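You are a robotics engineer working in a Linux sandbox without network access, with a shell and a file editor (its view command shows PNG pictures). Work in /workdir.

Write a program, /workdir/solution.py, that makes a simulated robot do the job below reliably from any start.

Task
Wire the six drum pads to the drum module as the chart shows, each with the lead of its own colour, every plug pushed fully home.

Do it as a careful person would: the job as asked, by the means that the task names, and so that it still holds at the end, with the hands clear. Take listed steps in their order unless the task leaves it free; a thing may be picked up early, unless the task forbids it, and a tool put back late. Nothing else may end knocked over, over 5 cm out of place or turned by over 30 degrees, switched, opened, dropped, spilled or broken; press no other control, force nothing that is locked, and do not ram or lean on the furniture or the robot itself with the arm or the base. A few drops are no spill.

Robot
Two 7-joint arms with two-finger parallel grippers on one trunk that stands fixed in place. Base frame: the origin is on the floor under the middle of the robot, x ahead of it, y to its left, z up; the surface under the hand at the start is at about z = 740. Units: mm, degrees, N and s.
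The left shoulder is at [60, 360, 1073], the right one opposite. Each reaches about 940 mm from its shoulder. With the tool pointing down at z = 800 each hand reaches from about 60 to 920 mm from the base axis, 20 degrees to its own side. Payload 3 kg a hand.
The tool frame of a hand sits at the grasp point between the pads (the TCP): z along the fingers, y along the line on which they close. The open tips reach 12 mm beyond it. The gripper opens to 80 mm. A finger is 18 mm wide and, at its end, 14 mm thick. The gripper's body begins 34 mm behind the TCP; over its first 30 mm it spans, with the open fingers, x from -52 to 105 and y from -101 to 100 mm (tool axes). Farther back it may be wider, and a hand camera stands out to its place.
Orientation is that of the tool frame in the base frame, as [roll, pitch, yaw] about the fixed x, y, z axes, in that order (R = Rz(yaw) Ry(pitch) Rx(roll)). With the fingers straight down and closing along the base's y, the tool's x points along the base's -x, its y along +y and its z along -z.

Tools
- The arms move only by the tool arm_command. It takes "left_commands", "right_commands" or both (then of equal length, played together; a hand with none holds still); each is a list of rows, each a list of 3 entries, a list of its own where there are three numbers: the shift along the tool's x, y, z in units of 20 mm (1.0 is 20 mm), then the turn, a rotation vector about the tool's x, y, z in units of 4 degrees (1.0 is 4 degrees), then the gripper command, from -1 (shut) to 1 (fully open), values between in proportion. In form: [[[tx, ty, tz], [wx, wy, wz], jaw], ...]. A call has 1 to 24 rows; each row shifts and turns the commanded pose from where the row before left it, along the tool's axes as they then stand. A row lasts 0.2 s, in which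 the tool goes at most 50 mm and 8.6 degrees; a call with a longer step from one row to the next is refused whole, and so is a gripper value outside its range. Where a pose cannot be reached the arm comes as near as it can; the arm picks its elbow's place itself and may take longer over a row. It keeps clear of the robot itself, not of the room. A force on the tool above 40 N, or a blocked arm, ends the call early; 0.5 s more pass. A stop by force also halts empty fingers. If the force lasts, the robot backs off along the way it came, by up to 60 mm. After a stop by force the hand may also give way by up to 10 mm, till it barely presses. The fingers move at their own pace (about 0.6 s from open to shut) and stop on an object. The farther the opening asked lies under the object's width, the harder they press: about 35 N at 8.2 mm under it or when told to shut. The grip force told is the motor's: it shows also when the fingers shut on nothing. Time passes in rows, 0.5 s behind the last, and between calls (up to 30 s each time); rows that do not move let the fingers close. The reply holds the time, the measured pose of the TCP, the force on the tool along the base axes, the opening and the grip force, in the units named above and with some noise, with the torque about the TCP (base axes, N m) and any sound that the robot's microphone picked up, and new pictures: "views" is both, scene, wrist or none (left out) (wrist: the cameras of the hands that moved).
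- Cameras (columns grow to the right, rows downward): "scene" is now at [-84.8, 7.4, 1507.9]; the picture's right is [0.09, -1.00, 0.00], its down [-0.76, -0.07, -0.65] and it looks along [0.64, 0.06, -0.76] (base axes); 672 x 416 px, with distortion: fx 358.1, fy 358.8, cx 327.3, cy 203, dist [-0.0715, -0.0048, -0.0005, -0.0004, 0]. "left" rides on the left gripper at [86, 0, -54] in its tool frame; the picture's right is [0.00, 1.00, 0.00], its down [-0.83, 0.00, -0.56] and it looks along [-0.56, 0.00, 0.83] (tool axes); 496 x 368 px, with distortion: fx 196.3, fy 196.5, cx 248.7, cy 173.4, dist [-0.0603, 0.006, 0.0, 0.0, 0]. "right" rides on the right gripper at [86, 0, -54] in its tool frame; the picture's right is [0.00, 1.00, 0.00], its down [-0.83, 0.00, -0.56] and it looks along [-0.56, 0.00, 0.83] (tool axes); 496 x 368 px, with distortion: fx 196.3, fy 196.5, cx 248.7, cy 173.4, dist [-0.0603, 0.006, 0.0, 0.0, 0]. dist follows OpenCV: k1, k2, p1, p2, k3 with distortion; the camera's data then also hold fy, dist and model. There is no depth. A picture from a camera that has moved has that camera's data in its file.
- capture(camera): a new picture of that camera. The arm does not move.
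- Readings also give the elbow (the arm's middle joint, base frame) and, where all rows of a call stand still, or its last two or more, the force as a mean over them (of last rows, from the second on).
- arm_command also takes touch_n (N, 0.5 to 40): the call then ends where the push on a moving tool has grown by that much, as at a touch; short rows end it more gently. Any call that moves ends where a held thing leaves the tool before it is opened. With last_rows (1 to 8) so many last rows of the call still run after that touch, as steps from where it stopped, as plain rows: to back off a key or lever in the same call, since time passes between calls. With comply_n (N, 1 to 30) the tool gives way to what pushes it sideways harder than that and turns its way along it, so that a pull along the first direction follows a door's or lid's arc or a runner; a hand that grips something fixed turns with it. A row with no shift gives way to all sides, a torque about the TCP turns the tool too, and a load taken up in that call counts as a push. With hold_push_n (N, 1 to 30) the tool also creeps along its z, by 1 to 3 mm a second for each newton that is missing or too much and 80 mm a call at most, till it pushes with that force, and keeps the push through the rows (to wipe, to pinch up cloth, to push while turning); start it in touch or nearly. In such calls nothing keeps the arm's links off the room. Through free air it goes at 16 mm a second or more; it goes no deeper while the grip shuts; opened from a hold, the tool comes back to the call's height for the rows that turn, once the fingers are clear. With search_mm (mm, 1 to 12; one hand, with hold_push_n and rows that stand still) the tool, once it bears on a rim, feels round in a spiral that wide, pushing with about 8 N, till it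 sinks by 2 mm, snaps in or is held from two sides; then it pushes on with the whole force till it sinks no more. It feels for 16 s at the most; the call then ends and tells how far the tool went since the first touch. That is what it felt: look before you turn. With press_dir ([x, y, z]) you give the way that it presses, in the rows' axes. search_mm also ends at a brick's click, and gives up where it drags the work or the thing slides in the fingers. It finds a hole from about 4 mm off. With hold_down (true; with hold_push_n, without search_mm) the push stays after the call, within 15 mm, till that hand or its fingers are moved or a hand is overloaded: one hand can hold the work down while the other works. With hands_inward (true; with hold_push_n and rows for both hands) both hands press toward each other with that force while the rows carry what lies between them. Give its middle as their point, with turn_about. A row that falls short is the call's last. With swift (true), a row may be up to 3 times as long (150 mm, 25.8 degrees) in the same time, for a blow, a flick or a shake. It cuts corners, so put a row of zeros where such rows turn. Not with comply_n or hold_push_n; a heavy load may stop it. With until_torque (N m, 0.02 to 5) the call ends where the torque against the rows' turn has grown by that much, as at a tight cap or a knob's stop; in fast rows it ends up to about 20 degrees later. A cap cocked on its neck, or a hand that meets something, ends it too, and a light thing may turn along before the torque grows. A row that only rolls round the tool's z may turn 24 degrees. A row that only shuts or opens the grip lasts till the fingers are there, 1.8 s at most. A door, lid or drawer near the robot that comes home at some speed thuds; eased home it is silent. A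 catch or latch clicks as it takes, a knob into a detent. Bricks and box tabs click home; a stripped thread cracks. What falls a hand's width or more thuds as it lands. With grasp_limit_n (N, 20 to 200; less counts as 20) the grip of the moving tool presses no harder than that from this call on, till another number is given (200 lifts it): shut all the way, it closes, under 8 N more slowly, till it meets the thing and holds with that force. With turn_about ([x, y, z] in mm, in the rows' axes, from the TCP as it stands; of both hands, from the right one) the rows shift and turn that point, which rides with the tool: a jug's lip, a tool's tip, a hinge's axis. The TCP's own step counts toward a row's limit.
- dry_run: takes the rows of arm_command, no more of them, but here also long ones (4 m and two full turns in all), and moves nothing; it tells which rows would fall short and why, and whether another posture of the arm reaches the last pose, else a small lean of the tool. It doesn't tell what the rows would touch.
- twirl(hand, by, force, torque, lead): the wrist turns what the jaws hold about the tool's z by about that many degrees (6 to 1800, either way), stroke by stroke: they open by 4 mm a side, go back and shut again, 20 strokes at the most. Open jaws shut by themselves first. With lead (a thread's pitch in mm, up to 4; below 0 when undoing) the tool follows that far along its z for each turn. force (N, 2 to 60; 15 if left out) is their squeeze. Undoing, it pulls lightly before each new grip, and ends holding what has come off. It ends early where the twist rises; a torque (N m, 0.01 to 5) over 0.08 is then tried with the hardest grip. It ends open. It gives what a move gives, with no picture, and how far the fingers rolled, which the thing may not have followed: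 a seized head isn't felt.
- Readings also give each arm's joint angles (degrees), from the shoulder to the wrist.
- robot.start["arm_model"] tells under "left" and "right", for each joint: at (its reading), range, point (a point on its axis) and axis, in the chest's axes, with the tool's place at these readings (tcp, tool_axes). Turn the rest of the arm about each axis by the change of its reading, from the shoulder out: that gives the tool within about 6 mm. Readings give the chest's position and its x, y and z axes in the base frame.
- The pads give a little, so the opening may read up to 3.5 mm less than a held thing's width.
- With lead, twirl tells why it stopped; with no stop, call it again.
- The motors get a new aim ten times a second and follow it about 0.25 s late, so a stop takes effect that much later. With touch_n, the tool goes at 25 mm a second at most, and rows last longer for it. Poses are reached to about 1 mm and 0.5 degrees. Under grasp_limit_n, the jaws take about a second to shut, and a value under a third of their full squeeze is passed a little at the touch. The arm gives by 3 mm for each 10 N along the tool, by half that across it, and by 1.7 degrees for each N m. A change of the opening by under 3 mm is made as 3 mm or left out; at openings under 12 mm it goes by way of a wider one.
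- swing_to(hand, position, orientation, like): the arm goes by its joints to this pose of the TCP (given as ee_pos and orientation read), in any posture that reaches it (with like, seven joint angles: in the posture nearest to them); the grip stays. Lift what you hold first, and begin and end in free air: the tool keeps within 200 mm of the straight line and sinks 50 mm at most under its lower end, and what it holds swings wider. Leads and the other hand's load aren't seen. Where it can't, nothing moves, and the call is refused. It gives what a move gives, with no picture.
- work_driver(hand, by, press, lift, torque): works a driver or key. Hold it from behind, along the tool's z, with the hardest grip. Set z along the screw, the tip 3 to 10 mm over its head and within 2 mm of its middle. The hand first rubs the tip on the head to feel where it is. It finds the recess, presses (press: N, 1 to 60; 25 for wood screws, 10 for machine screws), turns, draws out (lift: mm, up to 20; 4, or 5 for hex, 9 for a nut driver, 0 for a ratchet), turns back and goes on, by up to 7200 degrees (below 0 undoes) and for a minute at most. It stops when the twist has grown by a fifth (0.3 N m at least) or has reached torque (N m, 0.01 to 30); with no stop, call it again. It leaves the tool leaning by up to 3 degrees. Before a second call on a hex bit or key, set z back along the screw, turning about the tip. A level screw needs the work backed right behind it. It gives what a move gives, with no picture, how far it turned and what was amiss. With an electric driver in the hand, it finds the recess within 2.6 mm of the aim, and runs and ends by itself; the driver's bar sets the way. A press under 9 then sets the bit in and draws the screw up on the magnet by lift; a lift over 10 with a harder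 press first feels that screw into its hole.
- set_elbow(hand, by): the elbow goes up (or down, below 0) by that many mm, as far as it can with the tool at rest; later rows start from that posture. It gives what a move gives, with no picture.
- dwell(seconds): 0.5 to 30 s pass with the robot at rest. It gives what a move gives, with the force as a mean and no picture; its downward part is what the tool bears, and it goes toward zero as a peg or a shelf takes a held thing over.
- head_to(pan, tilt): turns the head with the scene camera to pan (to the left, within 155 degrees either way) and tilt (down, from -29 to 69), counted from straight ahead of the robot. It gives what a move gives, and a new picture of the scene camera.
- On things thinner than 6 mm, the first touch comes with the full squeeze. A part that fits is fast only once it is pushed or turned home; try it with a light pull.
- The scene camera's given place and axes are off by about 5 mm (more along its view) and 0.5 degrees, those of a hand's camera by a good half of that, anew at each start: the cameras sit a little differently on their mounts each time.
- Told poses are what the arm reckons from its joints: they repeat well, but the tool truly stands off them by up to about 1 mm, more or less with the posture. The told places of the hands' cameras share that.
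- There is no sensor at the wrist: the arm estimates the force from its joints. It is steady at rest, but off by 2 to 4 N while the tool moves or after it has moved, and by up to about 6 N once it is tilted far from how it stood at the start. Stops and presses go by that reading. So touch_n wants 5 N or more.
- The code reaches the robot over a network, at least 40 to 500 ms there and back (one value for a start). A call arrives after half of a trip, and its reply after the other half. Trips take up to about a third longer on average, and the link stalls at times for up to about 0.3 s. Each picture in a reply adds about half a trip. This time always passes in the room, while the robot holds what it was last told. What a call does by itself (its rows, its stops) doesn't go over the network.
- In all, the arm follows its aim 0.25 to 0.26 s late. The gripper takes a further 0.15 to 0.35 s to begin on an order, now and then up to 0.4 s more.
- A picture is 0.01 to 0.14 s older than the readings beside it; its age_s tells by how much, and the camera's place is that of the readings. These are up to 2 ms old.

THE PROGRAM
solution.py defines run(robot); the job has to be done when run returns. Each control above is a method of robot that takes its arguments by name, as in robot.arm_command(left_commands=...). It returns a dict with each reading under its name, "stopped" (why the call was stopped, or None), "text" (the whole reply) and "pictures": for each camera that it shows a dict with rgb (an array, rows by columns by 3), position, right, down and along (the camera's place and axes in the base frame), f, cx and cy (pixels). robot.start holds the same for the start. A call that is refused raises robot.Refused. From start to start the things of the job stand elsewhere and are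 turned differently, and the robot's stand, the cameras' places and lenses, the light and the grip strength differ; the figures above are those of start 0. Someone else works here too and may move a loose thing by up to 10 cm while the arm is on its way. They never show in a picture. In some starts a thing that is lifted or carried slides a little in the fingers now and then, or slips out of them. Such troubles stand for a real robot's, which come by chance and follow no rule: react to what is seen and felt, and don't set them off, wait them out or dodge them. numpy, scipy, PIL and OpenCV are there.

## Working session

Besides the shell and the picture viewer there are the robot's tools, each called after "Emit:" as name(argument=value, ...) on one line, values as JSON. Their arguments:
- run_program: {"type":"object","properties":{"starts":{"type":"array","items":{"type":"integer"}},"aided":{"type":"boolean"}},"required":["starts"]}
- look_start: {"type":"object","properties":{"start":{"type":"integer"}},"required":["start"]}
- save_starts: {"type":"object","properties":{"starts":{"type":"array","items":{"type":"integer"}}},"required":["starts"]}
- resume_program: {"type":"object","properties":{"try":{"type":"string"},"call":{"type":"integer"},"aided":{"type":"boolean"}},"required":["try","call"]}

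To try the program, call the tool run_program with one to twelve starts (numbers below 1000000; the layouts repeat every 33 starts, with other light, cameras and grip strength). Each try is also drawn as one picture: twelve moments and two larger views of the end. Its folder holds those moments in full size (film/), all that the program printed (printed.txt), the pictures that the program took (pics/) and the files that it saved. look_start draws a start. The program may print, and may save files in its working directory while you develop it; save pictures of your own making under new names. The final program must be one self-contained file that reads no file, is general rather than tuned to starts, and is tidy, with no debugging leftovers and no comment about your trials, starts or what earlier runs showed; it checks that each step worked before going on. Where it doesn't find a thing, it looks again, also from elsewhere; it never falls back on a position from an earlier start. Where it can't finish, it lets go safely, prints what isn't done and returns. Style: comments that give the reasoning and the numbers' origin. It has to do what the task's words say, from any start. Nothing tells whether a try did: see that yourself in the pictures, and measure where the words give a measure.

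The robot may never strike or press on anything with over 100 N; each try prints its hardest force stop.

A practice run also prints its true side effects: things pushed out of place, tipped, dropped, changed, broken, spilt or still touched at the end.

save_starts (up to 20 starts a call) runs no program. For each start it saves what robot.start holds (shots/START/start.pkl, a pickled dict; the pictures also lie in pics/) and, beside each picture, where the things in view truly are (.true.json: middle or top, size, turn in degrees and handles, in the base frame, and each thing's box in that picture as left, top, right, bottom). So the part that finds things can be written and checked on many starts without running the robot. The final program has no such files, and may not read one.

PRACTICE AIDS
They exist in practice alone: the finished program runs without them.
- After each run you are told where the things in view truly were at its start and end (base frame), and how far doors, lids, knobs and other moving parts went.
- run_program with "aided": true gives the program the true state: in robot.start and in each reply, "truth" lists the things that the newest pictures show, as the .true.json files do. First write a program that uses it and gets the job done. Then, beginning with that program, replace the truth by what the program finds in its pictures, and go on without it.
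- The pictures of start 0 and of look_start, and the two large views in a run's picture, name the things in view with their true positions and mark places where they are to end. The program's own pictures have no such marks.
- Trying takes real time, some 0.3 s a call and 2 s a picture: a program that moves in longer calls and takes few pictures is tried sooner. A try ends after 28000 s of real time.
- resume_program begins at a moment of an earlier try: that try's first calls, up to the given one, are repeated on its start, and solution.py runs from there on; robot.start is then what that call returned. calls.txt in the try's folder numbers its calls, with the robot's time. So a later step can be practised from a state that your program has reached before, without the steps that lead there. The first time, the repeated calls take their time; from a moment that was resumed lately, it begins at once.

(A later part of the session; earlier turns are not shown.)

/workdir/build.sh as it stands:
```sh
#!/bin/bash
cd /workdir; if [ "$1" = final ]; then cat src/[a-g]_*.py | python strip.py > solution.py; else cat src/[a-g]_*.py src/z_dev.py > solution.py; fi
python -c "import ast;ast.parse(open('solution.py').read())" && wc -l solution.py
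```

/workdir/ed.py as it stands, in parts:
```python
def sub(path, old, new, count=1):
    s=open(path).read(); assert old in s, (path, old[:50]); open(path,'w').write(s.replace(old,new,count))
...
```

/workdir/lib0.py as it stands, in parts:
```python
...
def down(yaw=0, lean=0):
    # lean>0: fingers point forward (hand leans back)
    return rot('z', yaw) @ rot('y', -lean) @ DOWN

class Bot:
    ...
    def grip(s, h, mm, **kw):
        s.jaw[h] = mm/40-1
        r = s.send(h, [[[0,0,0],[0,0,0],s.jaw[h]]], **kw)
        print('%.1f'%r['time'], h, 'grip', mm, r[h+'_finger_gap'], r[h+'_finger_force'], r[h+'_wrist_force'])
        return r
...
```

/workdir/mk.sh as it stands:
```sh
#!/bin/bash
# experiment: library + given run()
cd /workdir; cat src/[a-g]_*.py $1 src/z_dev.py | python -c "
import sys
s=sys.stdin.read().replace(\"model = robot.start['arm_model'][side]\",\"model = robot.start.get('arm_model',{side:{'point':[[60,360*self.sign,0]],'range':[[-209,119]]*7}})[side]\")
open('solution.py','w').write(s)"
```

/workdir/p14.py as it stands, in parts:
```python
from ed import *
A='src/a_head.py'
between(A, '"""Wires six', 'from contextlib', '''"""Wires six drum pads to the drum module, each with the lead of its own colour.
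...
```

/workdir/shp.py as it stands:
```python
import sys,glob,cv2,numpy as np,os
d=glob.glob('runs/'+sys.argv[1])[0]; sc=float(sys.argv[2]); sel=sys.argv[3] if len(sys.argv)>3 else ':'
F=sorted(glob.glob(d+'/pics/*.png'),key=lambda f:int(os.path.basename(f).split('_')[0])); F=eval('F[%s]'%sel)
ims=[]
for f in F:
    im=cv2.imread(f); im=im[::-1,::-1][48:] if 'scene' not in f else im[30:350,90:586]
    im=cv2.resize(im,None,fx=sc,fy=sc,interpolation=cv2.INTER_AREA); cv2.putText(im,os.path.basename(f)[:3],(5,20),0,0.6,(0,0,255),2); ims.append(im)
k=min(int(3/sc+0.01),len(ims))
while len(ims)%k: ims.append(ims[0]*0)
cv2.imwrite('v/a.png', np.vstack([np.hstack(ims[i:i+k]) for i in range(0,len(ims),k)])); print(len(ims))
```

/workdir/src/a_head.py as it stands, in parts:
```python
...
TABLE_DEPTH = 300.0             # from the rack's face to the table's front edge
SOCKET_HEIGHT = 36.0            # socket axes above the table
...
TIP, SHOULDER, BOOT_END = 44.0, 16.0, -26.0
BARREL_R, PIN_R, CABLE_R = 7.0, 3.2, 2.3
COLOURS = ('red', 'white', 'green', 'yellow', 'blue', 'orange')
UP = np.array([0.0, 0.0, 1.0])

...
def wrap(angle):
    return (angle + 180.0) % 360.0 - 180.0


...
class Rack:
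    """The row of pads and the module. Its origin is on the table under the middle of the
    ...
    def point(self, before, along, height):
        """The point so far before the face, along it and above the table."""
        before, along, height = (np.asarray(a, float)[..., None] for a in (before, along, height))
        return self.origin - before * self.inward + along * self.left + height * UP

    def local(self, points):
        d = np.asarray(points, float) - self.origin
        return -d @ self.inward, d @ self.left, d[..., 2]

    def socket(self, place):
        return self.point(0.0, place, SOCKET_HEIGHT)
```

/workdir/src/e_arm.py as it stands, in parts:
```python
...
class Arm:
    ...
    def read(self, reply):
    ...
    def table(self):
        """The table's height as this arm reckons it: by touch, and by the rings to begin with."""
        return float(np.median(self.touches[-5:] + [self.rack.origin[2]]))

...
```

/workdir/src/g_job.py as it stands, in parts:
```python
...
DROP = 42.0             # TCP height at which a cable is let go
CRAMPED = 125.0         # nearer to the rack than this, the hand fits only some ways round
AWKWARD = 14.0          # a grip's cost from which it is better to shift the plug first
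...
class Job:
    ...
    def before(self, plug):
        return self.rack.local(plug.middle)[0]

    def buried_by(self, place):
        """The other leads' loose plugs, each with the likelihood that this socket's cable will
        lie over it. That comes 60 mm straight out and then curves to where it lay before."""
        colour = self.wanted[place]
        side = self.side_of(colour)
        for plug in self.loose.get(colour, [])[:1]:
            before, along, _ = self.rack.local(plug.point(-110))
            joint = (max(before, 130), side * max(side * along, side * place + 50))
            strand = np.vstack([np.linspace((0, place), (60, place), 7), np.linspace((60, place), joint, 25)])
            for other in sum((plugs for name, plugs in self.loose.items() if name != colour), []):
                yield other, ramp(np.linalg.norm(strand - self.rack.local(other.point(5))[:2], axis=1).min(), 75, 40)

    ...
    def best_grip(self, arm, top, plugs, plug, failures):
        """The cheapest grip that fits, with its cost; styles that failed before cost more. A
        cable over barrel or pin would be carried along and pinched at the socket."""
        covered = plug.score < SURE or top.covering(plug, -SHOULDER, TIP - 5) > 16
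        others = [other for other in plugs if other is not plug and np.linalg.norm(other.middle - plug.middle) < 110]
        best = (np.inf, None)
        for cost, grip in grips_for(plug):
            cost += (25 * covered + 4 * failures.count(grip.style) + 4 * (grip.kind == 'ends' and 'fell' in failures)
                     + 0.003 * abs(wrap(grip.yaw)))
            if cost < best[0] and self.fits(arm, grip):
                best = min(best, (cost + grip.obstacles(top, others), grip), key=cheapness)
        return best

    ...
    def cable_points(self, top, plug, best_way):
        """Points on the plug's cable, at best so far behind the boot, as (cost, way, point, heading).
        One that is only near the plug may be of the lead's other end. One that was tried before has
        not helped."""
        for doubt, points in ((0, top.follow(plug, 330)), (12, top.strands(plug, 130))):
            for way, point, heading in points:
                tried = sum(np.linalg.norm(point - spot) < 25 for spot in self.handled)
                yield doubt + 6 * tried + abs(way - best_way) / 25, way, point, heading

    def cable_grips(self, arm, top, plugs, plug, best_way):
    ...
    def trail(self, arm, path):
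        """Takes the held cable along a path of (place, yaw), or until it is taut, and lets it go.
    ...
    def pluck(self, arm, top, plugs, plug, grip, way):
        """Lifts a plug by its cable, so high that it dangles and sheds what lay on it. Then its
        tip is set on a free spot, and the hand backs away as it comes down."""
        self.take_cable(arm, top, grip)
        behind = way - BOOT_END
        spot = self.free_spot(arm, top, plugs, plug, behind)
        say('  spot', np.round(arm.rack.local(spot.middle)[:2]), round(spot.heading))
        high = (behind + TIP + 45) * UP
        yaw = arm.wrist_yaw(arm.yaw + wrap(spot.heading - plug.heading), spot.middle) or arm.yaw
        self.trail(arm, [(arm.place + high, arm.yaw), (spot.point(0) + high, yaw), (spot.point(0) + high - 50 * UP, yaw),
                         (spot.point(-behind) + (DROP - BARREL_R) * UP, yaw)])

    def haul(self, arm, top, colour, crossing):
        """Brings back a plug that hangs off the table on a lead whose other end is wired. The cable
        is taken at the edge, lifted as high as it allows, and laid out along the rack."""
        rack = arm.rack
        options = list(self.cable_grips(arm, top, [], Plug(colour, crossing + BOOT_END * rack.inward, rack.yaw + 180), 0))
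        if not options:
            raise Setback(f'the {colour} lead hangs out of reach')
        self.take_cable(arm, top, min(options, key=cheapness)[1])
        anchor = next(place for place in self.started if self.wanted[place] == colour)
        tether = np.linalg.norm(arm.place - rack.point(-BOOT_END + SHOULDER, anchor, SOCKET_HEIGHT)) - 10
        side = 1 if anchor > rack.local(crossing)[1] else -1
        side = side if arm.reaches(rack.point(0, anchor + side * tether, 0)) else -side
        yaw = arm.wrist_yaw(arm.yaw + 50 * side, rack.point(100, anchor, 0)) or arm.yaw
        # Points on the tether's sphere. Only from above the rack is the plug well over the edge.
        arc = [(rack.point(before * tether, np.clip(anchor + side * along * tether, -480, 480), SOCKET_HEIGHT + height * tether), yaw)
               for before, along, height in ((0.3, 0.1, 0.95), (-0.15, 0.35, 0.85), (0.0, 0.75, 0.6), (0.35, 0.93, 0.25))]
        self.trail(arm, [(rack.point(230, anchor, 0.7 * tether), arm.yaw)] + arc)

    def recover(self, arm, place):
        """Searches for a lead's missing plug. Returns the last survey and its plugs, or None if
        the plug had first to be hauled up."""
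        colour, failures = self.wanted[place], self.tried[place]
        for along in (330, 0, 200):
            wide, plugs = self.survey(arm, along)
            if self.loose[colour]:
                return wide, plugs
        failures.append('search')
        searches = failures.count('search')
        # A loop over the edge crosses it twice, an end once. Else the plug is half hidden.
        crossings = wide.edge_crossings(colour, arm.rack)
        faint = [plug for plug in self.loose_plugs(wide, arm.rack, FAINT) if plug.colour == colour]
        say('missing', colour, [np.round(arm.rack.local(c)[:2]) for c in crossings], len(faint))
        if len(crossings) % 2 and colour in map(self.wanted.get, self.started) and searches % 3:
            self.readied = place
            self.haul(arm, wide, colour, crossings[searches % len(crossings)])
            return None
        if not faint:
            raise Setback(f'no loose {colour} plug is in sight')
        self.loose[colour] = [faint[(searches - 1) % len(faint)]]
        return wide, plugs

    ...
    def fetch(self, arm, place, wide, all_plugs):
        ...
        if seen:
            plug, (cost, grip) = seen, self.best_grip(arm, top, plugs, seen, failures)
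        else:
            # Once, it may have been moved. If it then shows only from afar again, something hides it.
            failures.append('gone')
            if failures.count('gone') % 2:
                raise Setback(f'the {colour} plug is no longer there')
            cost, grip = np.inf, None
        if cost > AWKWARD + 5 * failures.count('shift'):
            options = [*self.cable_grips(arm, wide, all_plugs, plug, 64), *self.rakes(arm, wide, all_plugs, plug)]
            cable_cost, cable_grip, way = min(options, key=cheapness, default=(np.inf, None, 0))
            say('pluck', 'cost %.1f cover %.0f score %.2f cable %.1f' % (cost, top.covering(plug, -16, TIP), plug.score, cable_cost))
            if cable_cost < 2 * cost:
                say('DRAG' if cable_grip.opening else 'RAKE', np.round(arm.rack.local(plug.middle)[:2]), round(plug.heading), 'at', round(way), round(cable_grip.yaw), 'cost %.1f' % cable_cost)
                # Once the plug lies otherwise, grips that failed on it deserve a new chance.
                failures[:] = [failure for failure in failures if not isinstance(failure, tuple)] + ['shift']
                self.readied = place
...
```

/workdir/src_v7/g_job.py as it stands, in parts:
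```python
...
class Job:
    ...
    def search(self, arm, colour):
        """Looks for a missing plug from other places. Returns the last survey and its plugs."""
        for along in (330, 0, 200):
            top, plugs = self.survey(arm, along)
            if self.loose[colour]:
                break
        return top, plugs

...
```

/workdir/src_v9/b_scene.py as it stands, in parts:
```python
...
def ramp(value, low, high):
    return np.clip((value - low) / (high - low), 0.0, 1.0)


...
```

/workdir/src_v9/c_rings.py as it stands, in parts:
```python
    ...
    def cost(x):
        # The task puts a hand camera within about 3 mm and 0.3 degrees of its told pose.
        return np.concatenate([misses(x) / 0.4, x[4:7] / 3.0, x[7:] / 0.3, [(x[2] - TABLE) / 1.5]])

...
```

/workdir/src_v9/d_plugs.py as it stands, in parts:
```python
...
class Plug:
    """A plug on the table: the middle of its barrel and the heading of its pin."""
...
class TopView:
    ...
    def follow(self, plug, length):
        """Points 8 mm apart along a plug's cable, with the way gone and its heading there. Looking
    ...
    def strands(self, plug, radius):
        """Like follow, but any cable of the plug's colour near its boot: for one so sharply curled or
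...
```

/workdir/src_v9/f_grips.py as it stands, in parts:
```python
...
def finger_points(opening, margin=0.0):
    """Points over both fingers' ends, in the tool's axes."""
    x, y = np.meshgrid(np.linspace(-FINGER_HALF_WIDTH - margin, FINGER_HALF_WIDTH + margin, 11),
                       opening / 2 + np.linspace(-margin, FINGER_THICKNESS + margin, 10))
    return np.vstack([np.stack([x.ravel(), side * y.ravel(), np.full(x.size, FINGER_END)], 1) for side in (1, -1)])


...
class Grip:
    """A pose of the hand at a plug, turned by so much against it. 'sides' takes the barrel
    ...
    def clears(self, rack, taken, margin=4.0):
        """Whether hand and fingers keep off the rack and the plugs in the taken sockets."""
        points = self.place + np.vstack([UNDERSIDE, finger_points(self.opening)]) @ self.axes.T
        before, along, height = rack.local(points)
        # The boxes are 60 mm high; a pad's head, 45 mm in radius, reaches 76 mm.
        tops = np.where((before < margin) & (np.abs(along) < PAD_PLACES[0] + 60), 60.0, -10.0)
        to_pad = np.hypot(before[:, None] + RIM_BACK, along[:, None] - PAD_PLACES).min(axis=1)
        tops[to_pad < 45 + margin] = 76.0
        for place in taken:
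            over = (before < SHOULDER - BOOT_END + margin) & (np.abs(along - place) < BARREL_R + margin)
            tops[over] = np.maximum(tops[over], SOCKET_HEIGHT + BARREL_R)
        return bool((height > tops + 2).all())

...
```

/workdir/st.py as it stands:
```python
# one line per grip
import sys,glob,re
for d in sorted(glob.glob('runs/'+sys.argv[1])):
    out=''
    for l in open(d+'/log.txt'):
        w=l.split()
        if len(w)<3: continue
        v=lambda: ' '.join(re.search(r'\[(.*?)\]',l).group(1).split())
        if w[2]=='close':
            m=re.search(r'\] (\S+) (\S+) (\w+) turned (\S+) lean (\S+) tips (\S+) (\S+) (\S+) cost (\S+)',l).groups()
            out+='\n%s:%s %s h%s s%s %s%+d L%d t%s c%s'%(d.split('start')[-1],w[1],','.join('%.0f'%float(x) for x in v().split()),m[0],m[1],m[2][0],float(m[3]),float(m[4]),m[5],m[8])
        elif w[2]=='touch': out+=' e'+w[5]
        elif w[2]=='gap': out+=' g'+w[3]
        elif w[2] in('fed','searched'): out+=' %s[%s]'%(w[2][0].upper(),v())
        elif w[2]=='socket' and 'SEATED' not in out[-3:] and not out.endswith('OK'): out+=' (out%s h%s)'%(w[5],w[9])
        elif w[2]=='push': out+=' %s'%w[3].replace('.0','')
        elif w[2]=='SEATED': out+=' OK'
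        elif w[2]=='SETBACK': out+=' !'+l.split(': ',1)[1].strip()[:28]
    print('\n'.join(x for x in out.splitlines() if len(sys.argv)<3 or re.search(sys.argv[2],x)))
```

View /workdir/v/a.png

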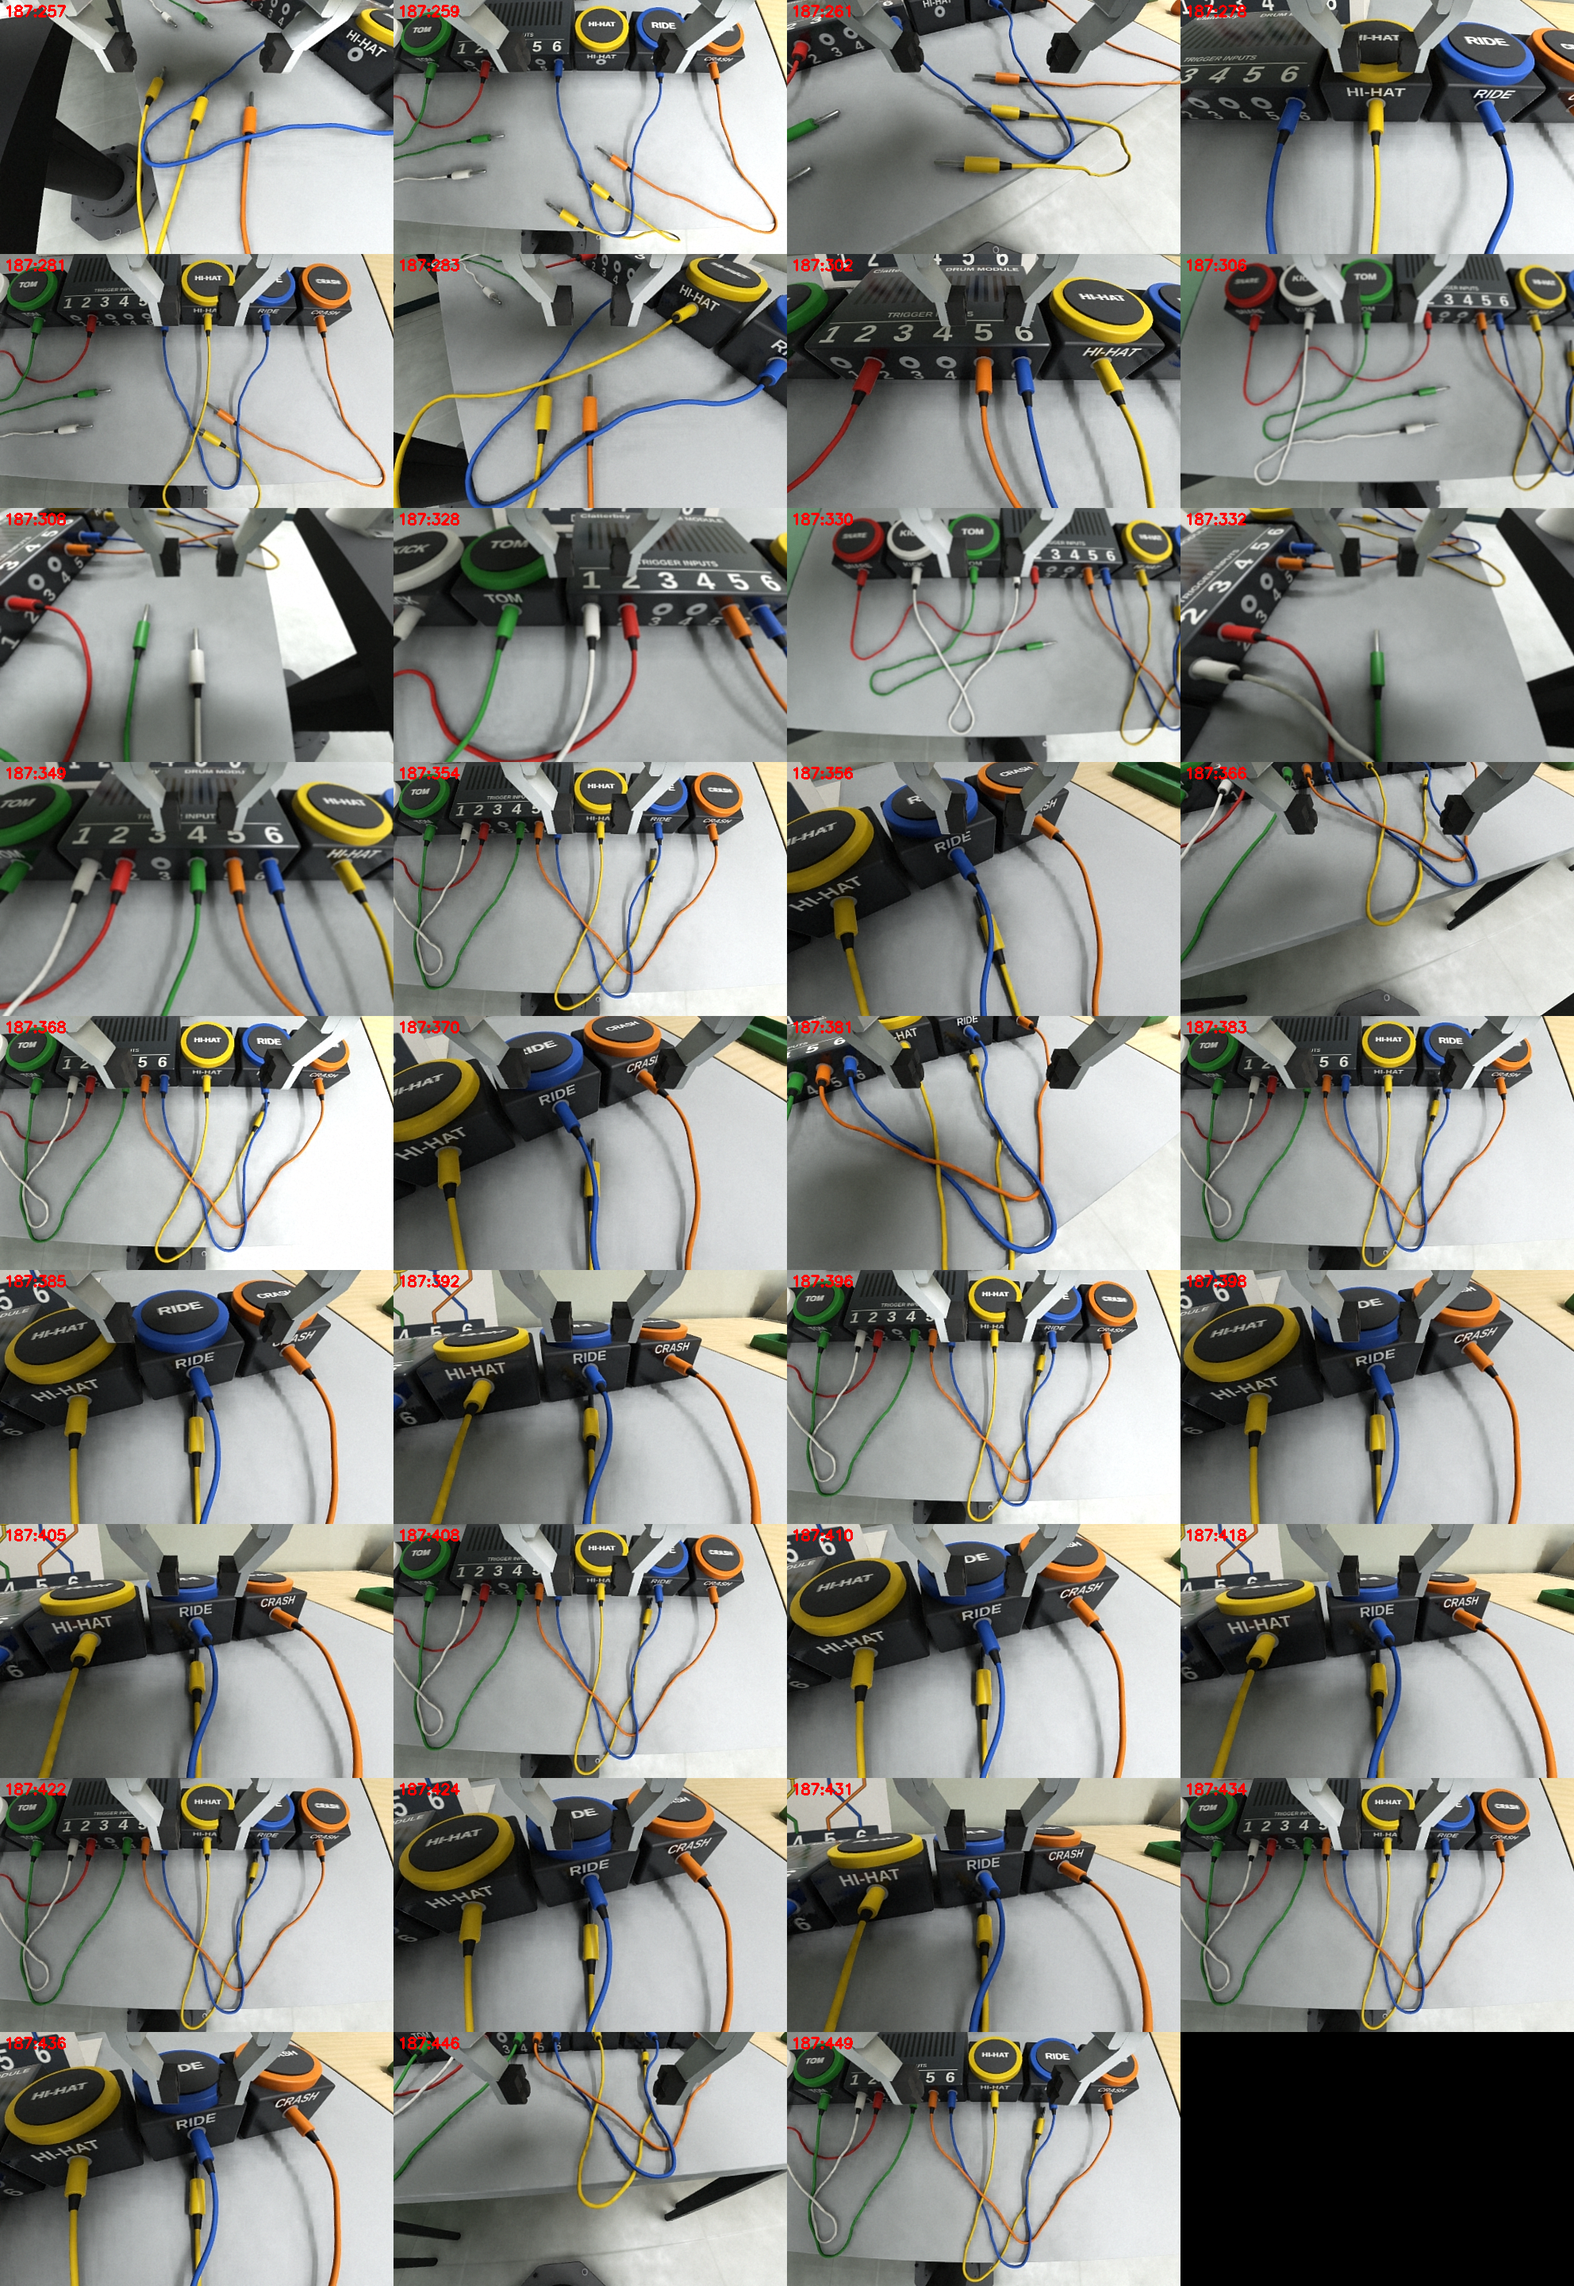

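```bash
cd /workdir && cat > raised.py <<'EOF'
import re,glob,numpy as np
src=''.join(open(f).read() for f in sorted(glob.glob('src/[a-g]_*.py')))
exec(src)
rack=Rack(0,0,740,0)
for d in sorted(glob.glob('runs/02[4-9]_*')+glob.glob('runs/03*_*')):
    try: L=open(d+'/log.txt').read().splitlines()
    except: continue
    seated=[]; ry=0
    for i,l in enumerate(L):
        w=l.split()
        if 'SEATED' in l: seated.append(float(w[4]))
        m=re.search(r'rack \[(.*?)\] (\S+)',l)
        if m: ry=float(m[2])
        m=re.search(r'close \[\s*(\S+)\s+(\S+?)\s*\] (\S+) \S+ (\w+) turned (\S+) lean (\S+) tips (\S+) (\S+) (\S+) cost (\S+)',l)
        if not m: continue
        b,a,h=float(m[1]),float(m[2]),float(m[3])
        p=Plug('red',rack.point(b,a,7),h-ry)
        g=Grip(p,float(m[5]),float(m[6]),float(m[7]) if m[4]=='sides' else None,float(m[8]),float(m[9]))
        B,A,_=rack.local(g.place+finger_points(g.opening)@g.axes.T)
        near=[B[np.abs(A-s)<8].min() for s in seated if (np.abs(A-s)<8).any()]
        if near and min(near)<110:
            print(d[5:],w[1],m[4],'minB %.0f'%min(near),'cost',m[10],'|',L[i+1].split(None,2)[2][:24],'|',L[i+2].split(None,2)[2][:50])
EOF
python raised.py | grep -v 032_start187; python st.py '0[23]*' 'came down|closed to' 2>/dev/null | cut -c1-110 | grep -v "^02[0-5]" | tail -40
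```

```text
024_start106 c111 sides minB 96 cost 0.3 | touch True early -0.7 [- | gap 13.6
024_start108 c112 sides minB 108 cost 0.3 | touch True early -2.0 [- | gap 12.9
024_start114 c109 sides minB 87 cost 6.4 | touch True early -1.7 [- | gap 13.3
024_start114 c425 ends minB 56 cost 48.2 | touch True early 3.2 [-0 | gap 20.8
024_start114 c441 ends minB 56 cost 50.3 | touch True early 2.9 [ 0 | gap 21.1
024_start114 c452 ends minB 59 cost 54.7 | touch True early 1.6 [-0 | gap 21.6
024_start115 c324 ends minB 90 cost 3.6 | touch True early -0.5 [- | gap 30.8
027_start116 c423 ends minB 108 cost 30.8 | touch True early 1.0 [ 0 | gap 30.7
027_start120 c115 sides minB 97 cost 8.1 | touch False early 0.6 [  | gap 13.0
027_start121 c389 ends minB 53 cost 34.1 | touch True early 12.5 [1 | SETBACK: the fingers came down on something
027_start121 c399 ends minB 52 cost 37.8 | touch True early 3.0 [0. | gap 18.5
027_start121 c461 ends minB 96 cost 3.6 | touch True early -1.0 [- | gap 30.8
027_start121 c531 ends minB 50 cost 46.9 | touch True early 5.7 [ 2 | gap 20.6
027_start121 c556 ends minB 52 cost 46.1 | touch True early 7.1 [1. | SETBACK: the fingers came down on something
027_start122 c110 sides minB 108 cost 0.3 | touch True early -2.8 [  | gap 13.3
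027_start131 c118 ends minB 93 cost 3.3 | touch True early -0.5 [- | gap 30.8
027_start131 c252 ends minB 79 cost 5.7 | touch True early 3.3 [ 1 | gap 20.2
027_start131 c265 sides minB 110 cost 11.7 | touch False early 1.8 [  | SETBACK: the fingers came down on something
027_start131 c275 sides minB 110 cost 8.2 | touch True early 4.3 [3. | gap 13.0
029_start133 c379 sides minB 110 cost 0.2 | touch True early -1.1 [  | gap 12.9
029_start147 c109 sides minB 87 cost 1.4 | touch True early -1.1 [  | gap 12.9
029_start147 c351 sides minB 102 cost 0.3 | touch True early -0.8 [  | gap 13.3
029_start153 c117 sides minB 100 cost 4.9 | touch True early -1.6 [- | gap 13.2
029_start155 c115 sides minB 107 cost 0.3 | touch True early -1.5 [  | gap 13.2
029_start157 c111 sides minB 99 cost 3.2 | touch True early -2.1 [- | gap 13.2
029_start157 c326 ends minB 86 cost 3.8 | touch True early -2.1 [  | gap 30.9
029_start164 c114 ends minB 92 cost 3.4 | touch True early -0.9 [  | gap 31.1
029_start164 c315 sides minB 75 cost 3.4 | touch True early 4.8 [ 2 | gap 13.2
031_start139 c112 sides minB 100 cost 1.3 | touch True early -1.8 [  | gap 13.3
031_start141 c110 sides minB 108 cost 0.7 | touch True early -1.5 [- | gap 13.4
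031_start148 c280 ends minB 85 cost 3.7 | touch True early -0.6 [- | gap 31.0
032_start152 c403 sides minB 86 cost 0.1 | touch True early -1.2 [- | gap 13.0
032_start190 c113 sides minB 97 cost 0.7 | touch True early -1.4 [  | gap 13.4
```

```bash
cd /workdir && for d in runs/02[6-9]_* runs/03*_*; do [ -f $d/log.txt ] && grep -A8 "DRAG" $d/log.txt | grep "DRAG\|trail\|SETBACK" | cut -c1-90 | sed "s|^|${d#runs/} |"; done | awk '{printf "%s", ($4=="DRAG"?"\n":" ")}  $4=="DRAG"{print_=1; $2=""; printf "%s", $0; next} {$1="";$2="";$3=""; printf "%s",$0}' | sed 's/  */ /g' | cut -c1-170 | tail -70
```

```text
027_start121 c276 DRAG [ 262. -152.] 41 at 8 22 cost 85.2 trail [ 282. -174. 104.] [ 6.9 3.5 -2.9] 3.8
027_start121 c412 DRAG [ 172. -221.] 50 at 64 58 cost 0.5 trail [ 243. -331. 42.] [0.8 0.6 0.5] 3.1
027_start122 c241 DRAG [ 250. -138.] 81 at 64 81 cost 0.7 trail [ 184. -135. 42.] [-1.3 0.9 -0.3] 3.1
027_start122 c284 DRAG [ 171. -231.] 72 at 64 72 cost 0.6 trail [ 174. -243. 42.] [-0.7 0.3 -0.2] 2.7
027_start122 c391 DRAG [ 205. -120.] 98 at 80 -82 cost 1.3 trail [ 204. -144. 42.] [-0.4 2.5 -2.2] 2.7
027_start124 c125 DRAG [93. 86.] -80 at 240 -88 cost 7.9 trail [207. 252. 42.] [ 0.7 -2. 1.5] 3.1
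027_start124 c443 DRAG [ 187. -210.] 76 at 64 76 cost 1.3 trail [ 208. -198. 43.] [0.2 1. 0.5] 3.1
027_start128 c110 DRAG [156. 159.] -96 at 112 84 cost 3.3 trail [229. 271. 42.] [0.7 1.6 1.4] 3.8
027_start128 c282 DRAG [ 172. -189.] 72 at 64 64 cost 0.9 trail [ 229. -396. 42.] [-0.8 0.8 0.8] 3.0
027_start129 c331 DRAG [ 119. -210.] 77 at 64 85 cost 0.7 trail [ 159. -222. 42.] [-0.1 -0.3 -0.6] 3.1
027_start129 c372 DRAG [ 184. -195.] 100 at 120 -72 cost 2.8 trail [ 144. -221. 41.] [ 0.8 0.7 -0.8] 3.1
027_start131 c447 DRAG [93. 36.] -62 at 200 -86 cost 6.2 trail [155. 281. 43.] [ 0.3 -0.3 1.7] 3.1
027_start131 c487 DRAG [207. 99.] -92 at 64 -92 cost 0.8 trail [190. 256. 42.] [-1.1 -0.8 1.1] 3.1
027_start132 c318 DRAG [127. 153.] -117 at 248 -21 cost 7.5 trail [187. 368. 256.] [ 2.6 -4.5 -4.3] 3.0
027_start132 c333 DRAG [150. 284.] -164 at 232 -20 cost 6.9 trail [172. 424. 202.] [ 3.3 -4.4 -3.8] 3.4
027_start132 c348 DRAG [160. 309.] -163 at 64 14 cost 1.1 trail [127. 289. 41.] [ 0.1 -1.8 0.7] 3.0
028_start121 c79 DRAG [ 36. -58.] 90 at 122 -30 cost 14.6 trail [ 103. -149. 70.] [ 6.5 -0.5 -2.6] 3.1
028_start121 c98 DRAG [ 42. -72.] 79 at 173 0 cost 16.3 trail [ 172. -122. 89.] [ 5.9 -2.6 -3.4] 5.0
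028_start121 c115 DRAG [ 43. -84.] 59 at 48 -5 cost 7.9 SETBACK: the fingers missed the cable
029_start133 c255 DRAG [ 272. -139.] 62 at 56 60 cost 13.0 trail [ 260. -199. 155.] [ 5.7 -1.1 -4.2] 3.0
029_start133 c402 DRAG [ 153. -198.] 58 at 64 58 cost 0.7 trail [ 235. -370. 42.] [0.9 1. 0.4] 3.0
029_start143 c411 DRAG [214. 130.] -108 at 64 72 cost 0.6 trail [207. 172. 42.] [-3.6 -1.5 -1.6] 3.3
029_start144 c194 DRAG [ 126. -202.] 79 at 88 87 cost 2.1 trail [ 160. -246. 42.] [0.5 0.7 0.6] 3.0
029_start149 c113 DRAG [119. 148.] -102 at 288 -30 cost 10.2 trail [223. 376. 42.] [ 0.8 0. -0.3] 3.5
029_start154 c271 DRAG [ 184. -201.] 58 at 96 74 cost 1.9 trail [ 244. -397. 42.] [-0.3 0.4 1.6] 3.2
029_start154 c359 DRAG [ 162. -182.] 66 at 64 42 cost 0.5 trail [ 209. -257. 180.] [ 4.5 -3.8 -4.2] 3.2
029_start154 c373 DRAG [ 146. -199.] 92 at 64 60 cost 0.5 trail [ 198. -160. 42.] [-1.3 -1.1 0. ] 3.2
029_start155 c247 DRAG [ 250. -137.] 82 at 64 82 cost 0.7 trail [ 246. -152. 42.] [2.3 2.1 0.9] 3.0
029_start155 c303 DRAG [ 172. -231.] 69 at 64 69 cost 0.6 trail [ 202. -378. 42.] [ 1.6 0.6 -0.6] 3.0
029_start155 c343 DRAG [ 141. -120.] 85 at 96 53 cost 1.7 trail [ 154. -151. 42.] [2.3 1. 1.3] 3.0
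029_start157 c269 DRAG [ 189. -216.] 74 at 64 74 cost 0.6 trail [ 236. -429. 42.] [1.2 0.5 0.9] 3.6
029_start157 c313 DRAG [85. 48.] -87 at 304 1 cost 9.6 trail [ 96. 359. 244.] [ 1.6 -3.9 -5.4] 3.6
029_start162 c270 DRAG [ 183. -200.] 97 at 104 -83 cost 2.3 trail [ 154. -256. 43.] [1. 2.3 1.9] 3.5
029_start165 c244 DRAG [ 261. -136.] 94 at 48 94 cost 1.4 trail [ 246. -104. 171.] [ 6.2 -2.9 -3.7] 2.8
029_start165 c331 DRAG [128. 153.] -117 at 248 -21 cost 7.5 trail [183. 369. 264.] [ 2.4 -5.2 -2.6] 2.9
029_start165 c346 DRAG [159. 306.] -176 at 64 9 cost 2.2 trail [155. 293. 41.] [-1.4 -2.5 1.9] 2.7
029_start165 c420 DRAG [48. 7.] 6 at 64 -74 cost 0.6 trail [247. -31. 43.] [-0.3 -1.3 0.6] 3.5
031_start134 c379 DRAG [125. 124.] -97 at 120 -57 cost 2.7 trail [145. 209. 41.] [-0.1 1.2 -0.7] 3.5
031_start135 c83 DRAG [248. 212.] -90 at 64 90 cost 0.8 trail [242. 208. 42.] [ 0.1 -1.8 -0.1] 2.6
031_start135 c322 DRAG [195. 208.] -98 at 104 -42 cost 1.9 trail [225. 263. 42.] [ 0.2 -2. -0.2] 2.4
031_start138 c268 DRAG [ 189. -192.] 68 at 72 76 cost 1.2 trail [ 182. -161. 43.] [0.4 1.5 0.4] 3.2
031_start138 c407 DRAG [122. 83.] 8 at 64 -16 cost 0.1 trail [246. 229. 42.] [-1.4 0.7 2.3] 3.4
031_start140 c275 DRAG [154. 145.] -68 at 184 80 cost 5.5 trail [225. 385. 42.] [1.1 1.3 2.1] 3.0
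031_start141 c258 DRAG [ 160. -249.] 81 at 64 73 cost 0.7 trail [ 183. -400. 42.] [3.2 0. 1.7] 3.4
031_start146 c229 DRAG [ 184. -251.] 85 at 96 77 cost 2.2 trail [ 244. -353. 43.] [-0.8 -0.9 1.2] 2.9
031_start146 c360 DRAG [210. 58.] -79 at 72 -87 cost 1.1 trail [189. 182. 42.] [ 0.4 -3.6 1.9] 2.9
031_start148 c263 DRAG [ 150. -263.] 84 at 64 76 cost 0.8 trail [ 164. -407. 42.] [-1.5 -1.6 1.1] 3.2
031_start148 c362 DRAG [202. 141.] -81 at 64 -89 cost 0.7 trail [215. 231. 171.] [ 3.1 1.9 -5.5] 3.2
032_start150 c45 DRAG [ 52. 376.] 25 at 16 -15 cost 3.5 SETBACK: the fingers missed the cable
032_start150 c59 DRAG [ 53. 358.] 6 at 56 -10 cost 0.4 trail [249. 365. 42.] [ 0.4 -0.6 0.6] 2.7
032_start151 c111 DRAG [149. 134.] -79 at 64 -79 cost 0.7 trail [156. 262. 43.] [0.2 0.9 1. ] 3.0
032_start152 c120 DRAG [102. 89.] -90 at 96 -39 cost 2.6 trail [177. 200. 42.] [ 0.6 -1. -0.2] 2.7
032_start152 c375 DRAG [76. 42.] 135 at 170 15 cost 55.3 SETBACK: the fingers came down on something
032_start152 c386 DRAG [77. 43.] -51 at 320 -42 cost 11.8 trail [201. 253. 330.] [ 2.8 -2.7 -4.9] 3.0
032_start159 c271 DRAG [ 162. -270.] 71 at 56 71 cost 2.1 trail [ 205. -419. 42.] [ 1.4 -0.2 -0.1] 3.4
032_start159 c312 DRAG [38. 61.] -12 at 64 -44 cost 0.4 trail [118. 94. 80.] [ 5.2 -3.2 -3. ] 3.4
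032_start159 c472 DRAG [36. 59.] -7 at 40 -23 cost 1.3 trail [244. 22. 42.] [ 0.5 -0.4 1.7] 3.4
032_start160 c267 DRAG [ 175. -204.] 90 at 96 -90 cost 2.0 trail [ 244. -319. 42.] [2.1 1.1 1.8] 3.0
032_start161 c116 DRAG [156. 159.] -95 at 112 85 cost 2.6 trail [229. 271. 41.] [-1.2 -0.8 -1.5] 3.8
032_start161 c299 DRAG [ 171. -186.] 71 at 64 71 cost 0.6 trail [ 231. -387. 42.] [-0.1 2. 0.6] 3.2
032_start163 c189 DRAG [ 59. -403.] -14 at 64 -78 cost 0.6 trail [ 232. -341. 43.] [ 2.3 -0.8 0.1] 3.1
032_start187 c247 DRAG [ 274. -154.] 72 at 53 70 cost 13.0 trail [ 242. -193. 178.] [ 6.1 -2.2 -3.3] 6.2
032_start187 c356 DRAG [ 81. -274.] -15 at 320 -19 cost 10.4 trail [ 278. -102. 132.] [ 8.3 -1.2 -4.1] 3.1
032_start187 c370 DRAG [ 71. -268.] -19 at 120 -27 cost 2.5 trail [ 202. -205. 165.] [ 0.7 0.4 -2.6] 0.0
032_start187 c436 DRAG [ 52. -265.] -18 at 328 -6 cost 10.6 trail [ 277. -131. 122.] [ 8.7 -2.2 -4.3] 3.1
032_start190 c261 DRAG [ 189. -215.] 74 at 64 74 cost 0.8 trail [ 235. -429. 42.] [0.4 0.1 0.7] 3.6
032_start190 c305 DRAG [84. 45.] -88 at 304 -8 cost 9.7 trail [ 94. 358. 241.] [ 4.3 -6.3 -6.4] 3.6
032_start198 c350 DRAG [127. 153.] -119 at 248 -23 cost 7.5 trail [188. 365. 265.] [ 2.5 -4.4 -2.8] 3.3
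032_start198 c364 DRAG [152. 283.] -160 at 216 -16 cost 6.2 trail [165. 425. 243.] [ 3. -5.8 -3.8] 3.5
032_start198 c379 DRAG [159. 342.] -180 at 40 24 cost 1.2 trail [175. 339. 42.] [-1. 0.4 0.3] 3.3
```

```bash
cd /workdir && cat > p15.py <<'EOF'
from ed import *
sub(F,"""        for place in taken:
            over = (before < SHOULDER - BOOT_END + margin) & (np.abs(along - place) < BARREL_R + margin)
""","""        for place in taken:
            # Its cable stands out of a plug for another 20 mm, too stiffly to be pushed down.
            over = (before < SHOULDER - BOOT_END + 20 + margin) & (np.abs(along - place) < BARREL_R + margin)
""")
sub('src/a_head.py',"""BARREL_R, PIN_R, CABLE_R = 7.0, 3.2, 2.3
""","""BARREL_R, PIN_R, CABLE_R = 7.0, 3.2, 2.3
CABLE_LENGTH = 590.0            # from boot to boot
""")
sub(G,'''        not helped."""
        for doubt, points in ((0, top.follow(plug, 330)), (12, top.strands(plug, 130))):
            for way, point, heading in points:
                tried = sum(np.linalg.norm(point - spot) < 25 for spot in self.handled)
                yield doubt + 6 * tried + abs(way - best_way) / 25, way, point, heading
''','''        not helped, and one with no slack towards a wired end can hardly be moved."""
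        anchor = self.anchor(plug.colour)
        for doubt, points in ((0, top.follow(plug, 330)), (12, top.strands(plug, 130))):
            for way, point, heading in points:
                tried = sum(np.linalg.norm(point - spot) < 25 for spot in self.handled)
                taut = 0 if anchor is None else ramp(CABLE_LENGTH - way - np.linalg.norm(point - anchor), 100, 40)
                yield doubt + 6 * tried + 15 * taut + abs(way - best_way) / 25, way, point, heading
''')
sub(G,'''    def buried_by(self, place):''','''    def anchor(self, colour):
        """Where this lead's cable leaves a plug that is in its socket, or None."""
        return next((self.rack.point(SHOULDER - BOOT_END, place, SOCKET_HEIGHT)
                     for place in self.started if self.wanted[place] == colour), None)

    def buried_by(self, place):''')
sub(G,'''        anchor = next(place for place in self.started if self.wanted[place] == colour)
        tether = np.linalg.norm(arm.place - rack.point(-BOOT_END + SHOULDER, anchor, SOCKET_HEIGHT)) - 10
''','''        anchor, tether = rack.local(self.anchor(colour))[1], np.linalg.norm(arm.place - self.anchor(colour)) - 10
''')
sub(G,"colour in map(self.wanted.get, self.started) and searches % 3","self.anchor(colour) is not None and searches % 3")
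sub(G,'''        self.trail(arm, [(arm.place + high, arm.yaw), (spot.point(0) + high, yaw), (spot.point(0) + high - 50 * UP, yaw),
                         (spot.point(-behind) + (DROP - BARREL_R) * UP, yaw)])
''','''        # Close to the rack it could catch under a wired plug, so it is first drawn out along the table.
        out = min(CRAMPED - self.before(plug), TABLE_DEPTH - 20 - self.before(grip.plug))
        drawn = arm.place - max(out, 0) * arm.rack.inward
        self.trail(arm, [(drawn + 20 * UP, arm.yaw), (drawn + high, arm.yaw), (spot.point(0) + high, yaw),
                         (spot.point(0) + high - 50 * UP, yaw), (spot.point(-behind) + (DROP - BARREL_R) * UP, yaw)])
''')
sub(G,"if cost > AWKWARD + 5 * failures.count('shift'):","if cost > AWKWARD + 5 * min(failures.count('shift'), 2):")
sub(G,'''        """The cheapest grip that fits, with its cost; styles that failed before cost more. A
        cable over barrel or pin would be carried along and pinched at the socket."""''','''        """The cheapest grip that fits, with its cost. Each grip that failed makes all dearer, and its own
        style most. A cable over barrel or pin would be carried along and pinched at the socket."""
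        misses = sum(isinstance(failure, tuple) for failure in failures)''')
sub(G,"""            cost += (25 * covered + 4 * failures.count(grip.style) + 4 * (grip.kind == 'ends' and 'fell' in failures)
                     + 0.003 * abs(wrap(grip.yaw)))""","""            cost += (25 * covered + 2 * misses + 4 * failures.count(grip.style)
                     + 4 * (grip.kind == 'ends' and 'fell' in failures) + 0.003 * abs(wrap(grip.yaw)))""")
EOF
python p15.py && ./build.sh && python res.py 032_start187 348 8 && grep -n "c30[0-9]\|c31[0-9]\|c32[0-9]\|c33[0-9]" runs/032_start159/log.txt | cut -c1-150 | head -30
```

```text
1524 solution.py
102:  502 c301 fed [14.5 -0.3 -0.4] [-2.7  1.7  0.9]
103:  504 c302   push -0.0 [19.2  0.1 40.8] [-11.4  -1.    3.2] 13.0 snap 
104:  510 c306 SEATED orange -54.0
105:  517 c310 turn 54.0
106:  517 c310 red 54.0 [(array([36., 59.]), -16, 0.6)] 10.2
107:  521 c312 pluck cost 17.5 cover 0 score 0.55 cable 0.4
108:  521 c312 DRAG [38. 61.] -12 at 64 -44 cost 0.4
109:  530 c316 touch True early -1.3 [-0.6  0.4  2.6]
110:  532 c318 gap 3.4
111:  532 c318   spot [146.  70.] -62
112:  536 c319   trail [118.  94.  80.] [ 5.2 -3.2 -3. ] 3.4
113:  544 c325 turn 54.0
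114:  544 c325 red 54.0 [(array([28., 48.]), -9, 0.71)] 5.1
115:  548 c327 close [34.9 58.5] -6 0.56 sides turned 0.0 lean 23.0 tips 0.6 -4.0 0.0 cost 4.9
116:  556 c330 touch True early -1.3 [0.5 0.7 2.1]
117:  558 c332 gap 0.0
118:  558 c332 SETBACK: the fingers closed to 0 mm, which is not the barrel
119:  568 c337 turn 54.0
120:  568 c337 red 54.0 [(array([28., 48.]), -9, 0.68)] 9.1
121:  572 c339 close [34.9 58.4] -5 0.57 sides turned 0.0 lean 16.0 tips 0.6 -7.0 0.0 cost 9.5
```

Emit:
resume_program(try="runs/032_start187", call=348)

```text
start 187: the program ran to its end; ended at 706 s after 45 calls; force stops 0; side effects: none; picture: runs/033_start187/film.png
truly, at the start (base frame, mm): red lead middle [568.0, 333.0, 743.0]; red plug middle [549.0, 153.0, 747.0], turned 160.0 degrees; red plug middle [591.0, 153.0, 747.0], turned 174.0 degrees; white lead middle [366.0, 234.0, 743.0]; white plug middle [369.0, 52.0, 747.0], turned 13.0 degrees; white plug middle [411.0, 58.0, 747.0], turned -177.0 degrees; green lead middle [478.0, 195.0, 743.0]; green plug middle [478.0, 13.0, 747.0], turned 12.0 degrees; green plug middle [519.0, 18.0, 747.0], turned -178.0 degrees; yellow lead middle [324.0, -336.0, 729.0]; yellow plug middle [348.0, -158.0, 747.0], turned -18.0 degrees; yellow plug middle [389.0, -172.0, 747.0], turned -20.0 degrees; blue lead middle [568.0, -284.0, 743.0]; blue plug middle [531.0, -107.0, 747.0], turned 12.0 degrees; blue plug middle [573.0, -103.0, 747.0], turned -178.0 degrees; orange lead middle [450.0, -284.0, 743.0]
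truly, at the end (base frame, mm): red lead middle [516.0, 238.0, 758.0]; red plug middle [613.0, 39.0, 776.0], turned -90.0 degrees; red plug middle [613.0, 375.0, 776.0], turned 89.0 degrees; white lead middle [456.0, 158.0, 754.0]; white plug middle [613.0, 265.0, 776.0], turned 87.0 degrees; white plug middle [613.0, 75.0, 776.0], turned 87.0 degrees; green lead middle [443.0, 89.0, 753.0]; green plug middle [613.0, -33.0, 776.0], turned 81.0 degrees; green plug middle [613.0, 155.0, 776.0], turned 90.0 degrees; yellow lead middle [462.0, -126.0, 759.0]; yellow plug middle [613.0, -185.0, 776.0], turned -90.0 degrees; yellow plug middle [613.0, 3.0, 776.0], turned -86.0 degrees; blue lead middle [451.0, -178.0, 757.0]; blue plug middle [612.0, -105.0, 776.0], turned 91.0 degrees; blue plug middle [613.0, -295.0, 776.0], turned 90.0 degrees; orange lead middle [458.0, -230.0, 756.0]
```

```bash
cd /workdir && cut -c1-150 runs/033_start187/log.txt | head -40; python shp.py '033_start187' 0.7; python res.py 032_start159 306 5
```

```text
  622 c2 swung [-24.5, -25.6, 0.6, 148.0, 0.3, 57.6, -24.3] [ 0.3 -0.1  0.2]
  626 c4 swung [11.7, 7.9, 9.6, 123.4, 6.3, 67.6, 18.3] [-0.4  0.2 -0.1]
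  626 c5 turn 18.0
  626 c5 yellow 18.0 [(array([  73., -273.]), -32, 0.43)] 43.0
  631 c7 pluck cost 26.0 cover 204 score 0.54 cable 11.2
  631 c7 DRAG [  81. -274.] -15 at 176 -47 cost 11.2
  642 c12 touch True early -1.5 [ 0.1 -1.4  0.3]
  645 c14 gap 2.6
  645 c14   spot [ 162. -390.] -65
  653 c16   trail [ 277. -188.  142.] [10.5  1.1 -3.5] 2.6
  661 c20 shed -1 35
  668 c25 turn 18.0
  668 c25 yellow 18.0 [(array([ 120., -300.]), -32, 0.61)] 2.1
  673 c27 close [ 120.  -299.4] -32 0.72 sides turned 0.0 lean 0.0 tips 0.6 -4.0 0.0 cost 0.1
  680 c30 touch True early -1.3 [ 1.5  0.1 -0.5]
  683 c32 gap 13.3
  695 c37 fed [14.3  0.4 -0.1] [-4.4  1.5 -0.7]
  697 c38   push -0.0 [19.7  0.7 40.5] [-7.6 -2.2  2.4] 13.0 snap 
  703 c42 SEATED yellow 18.0
8
```

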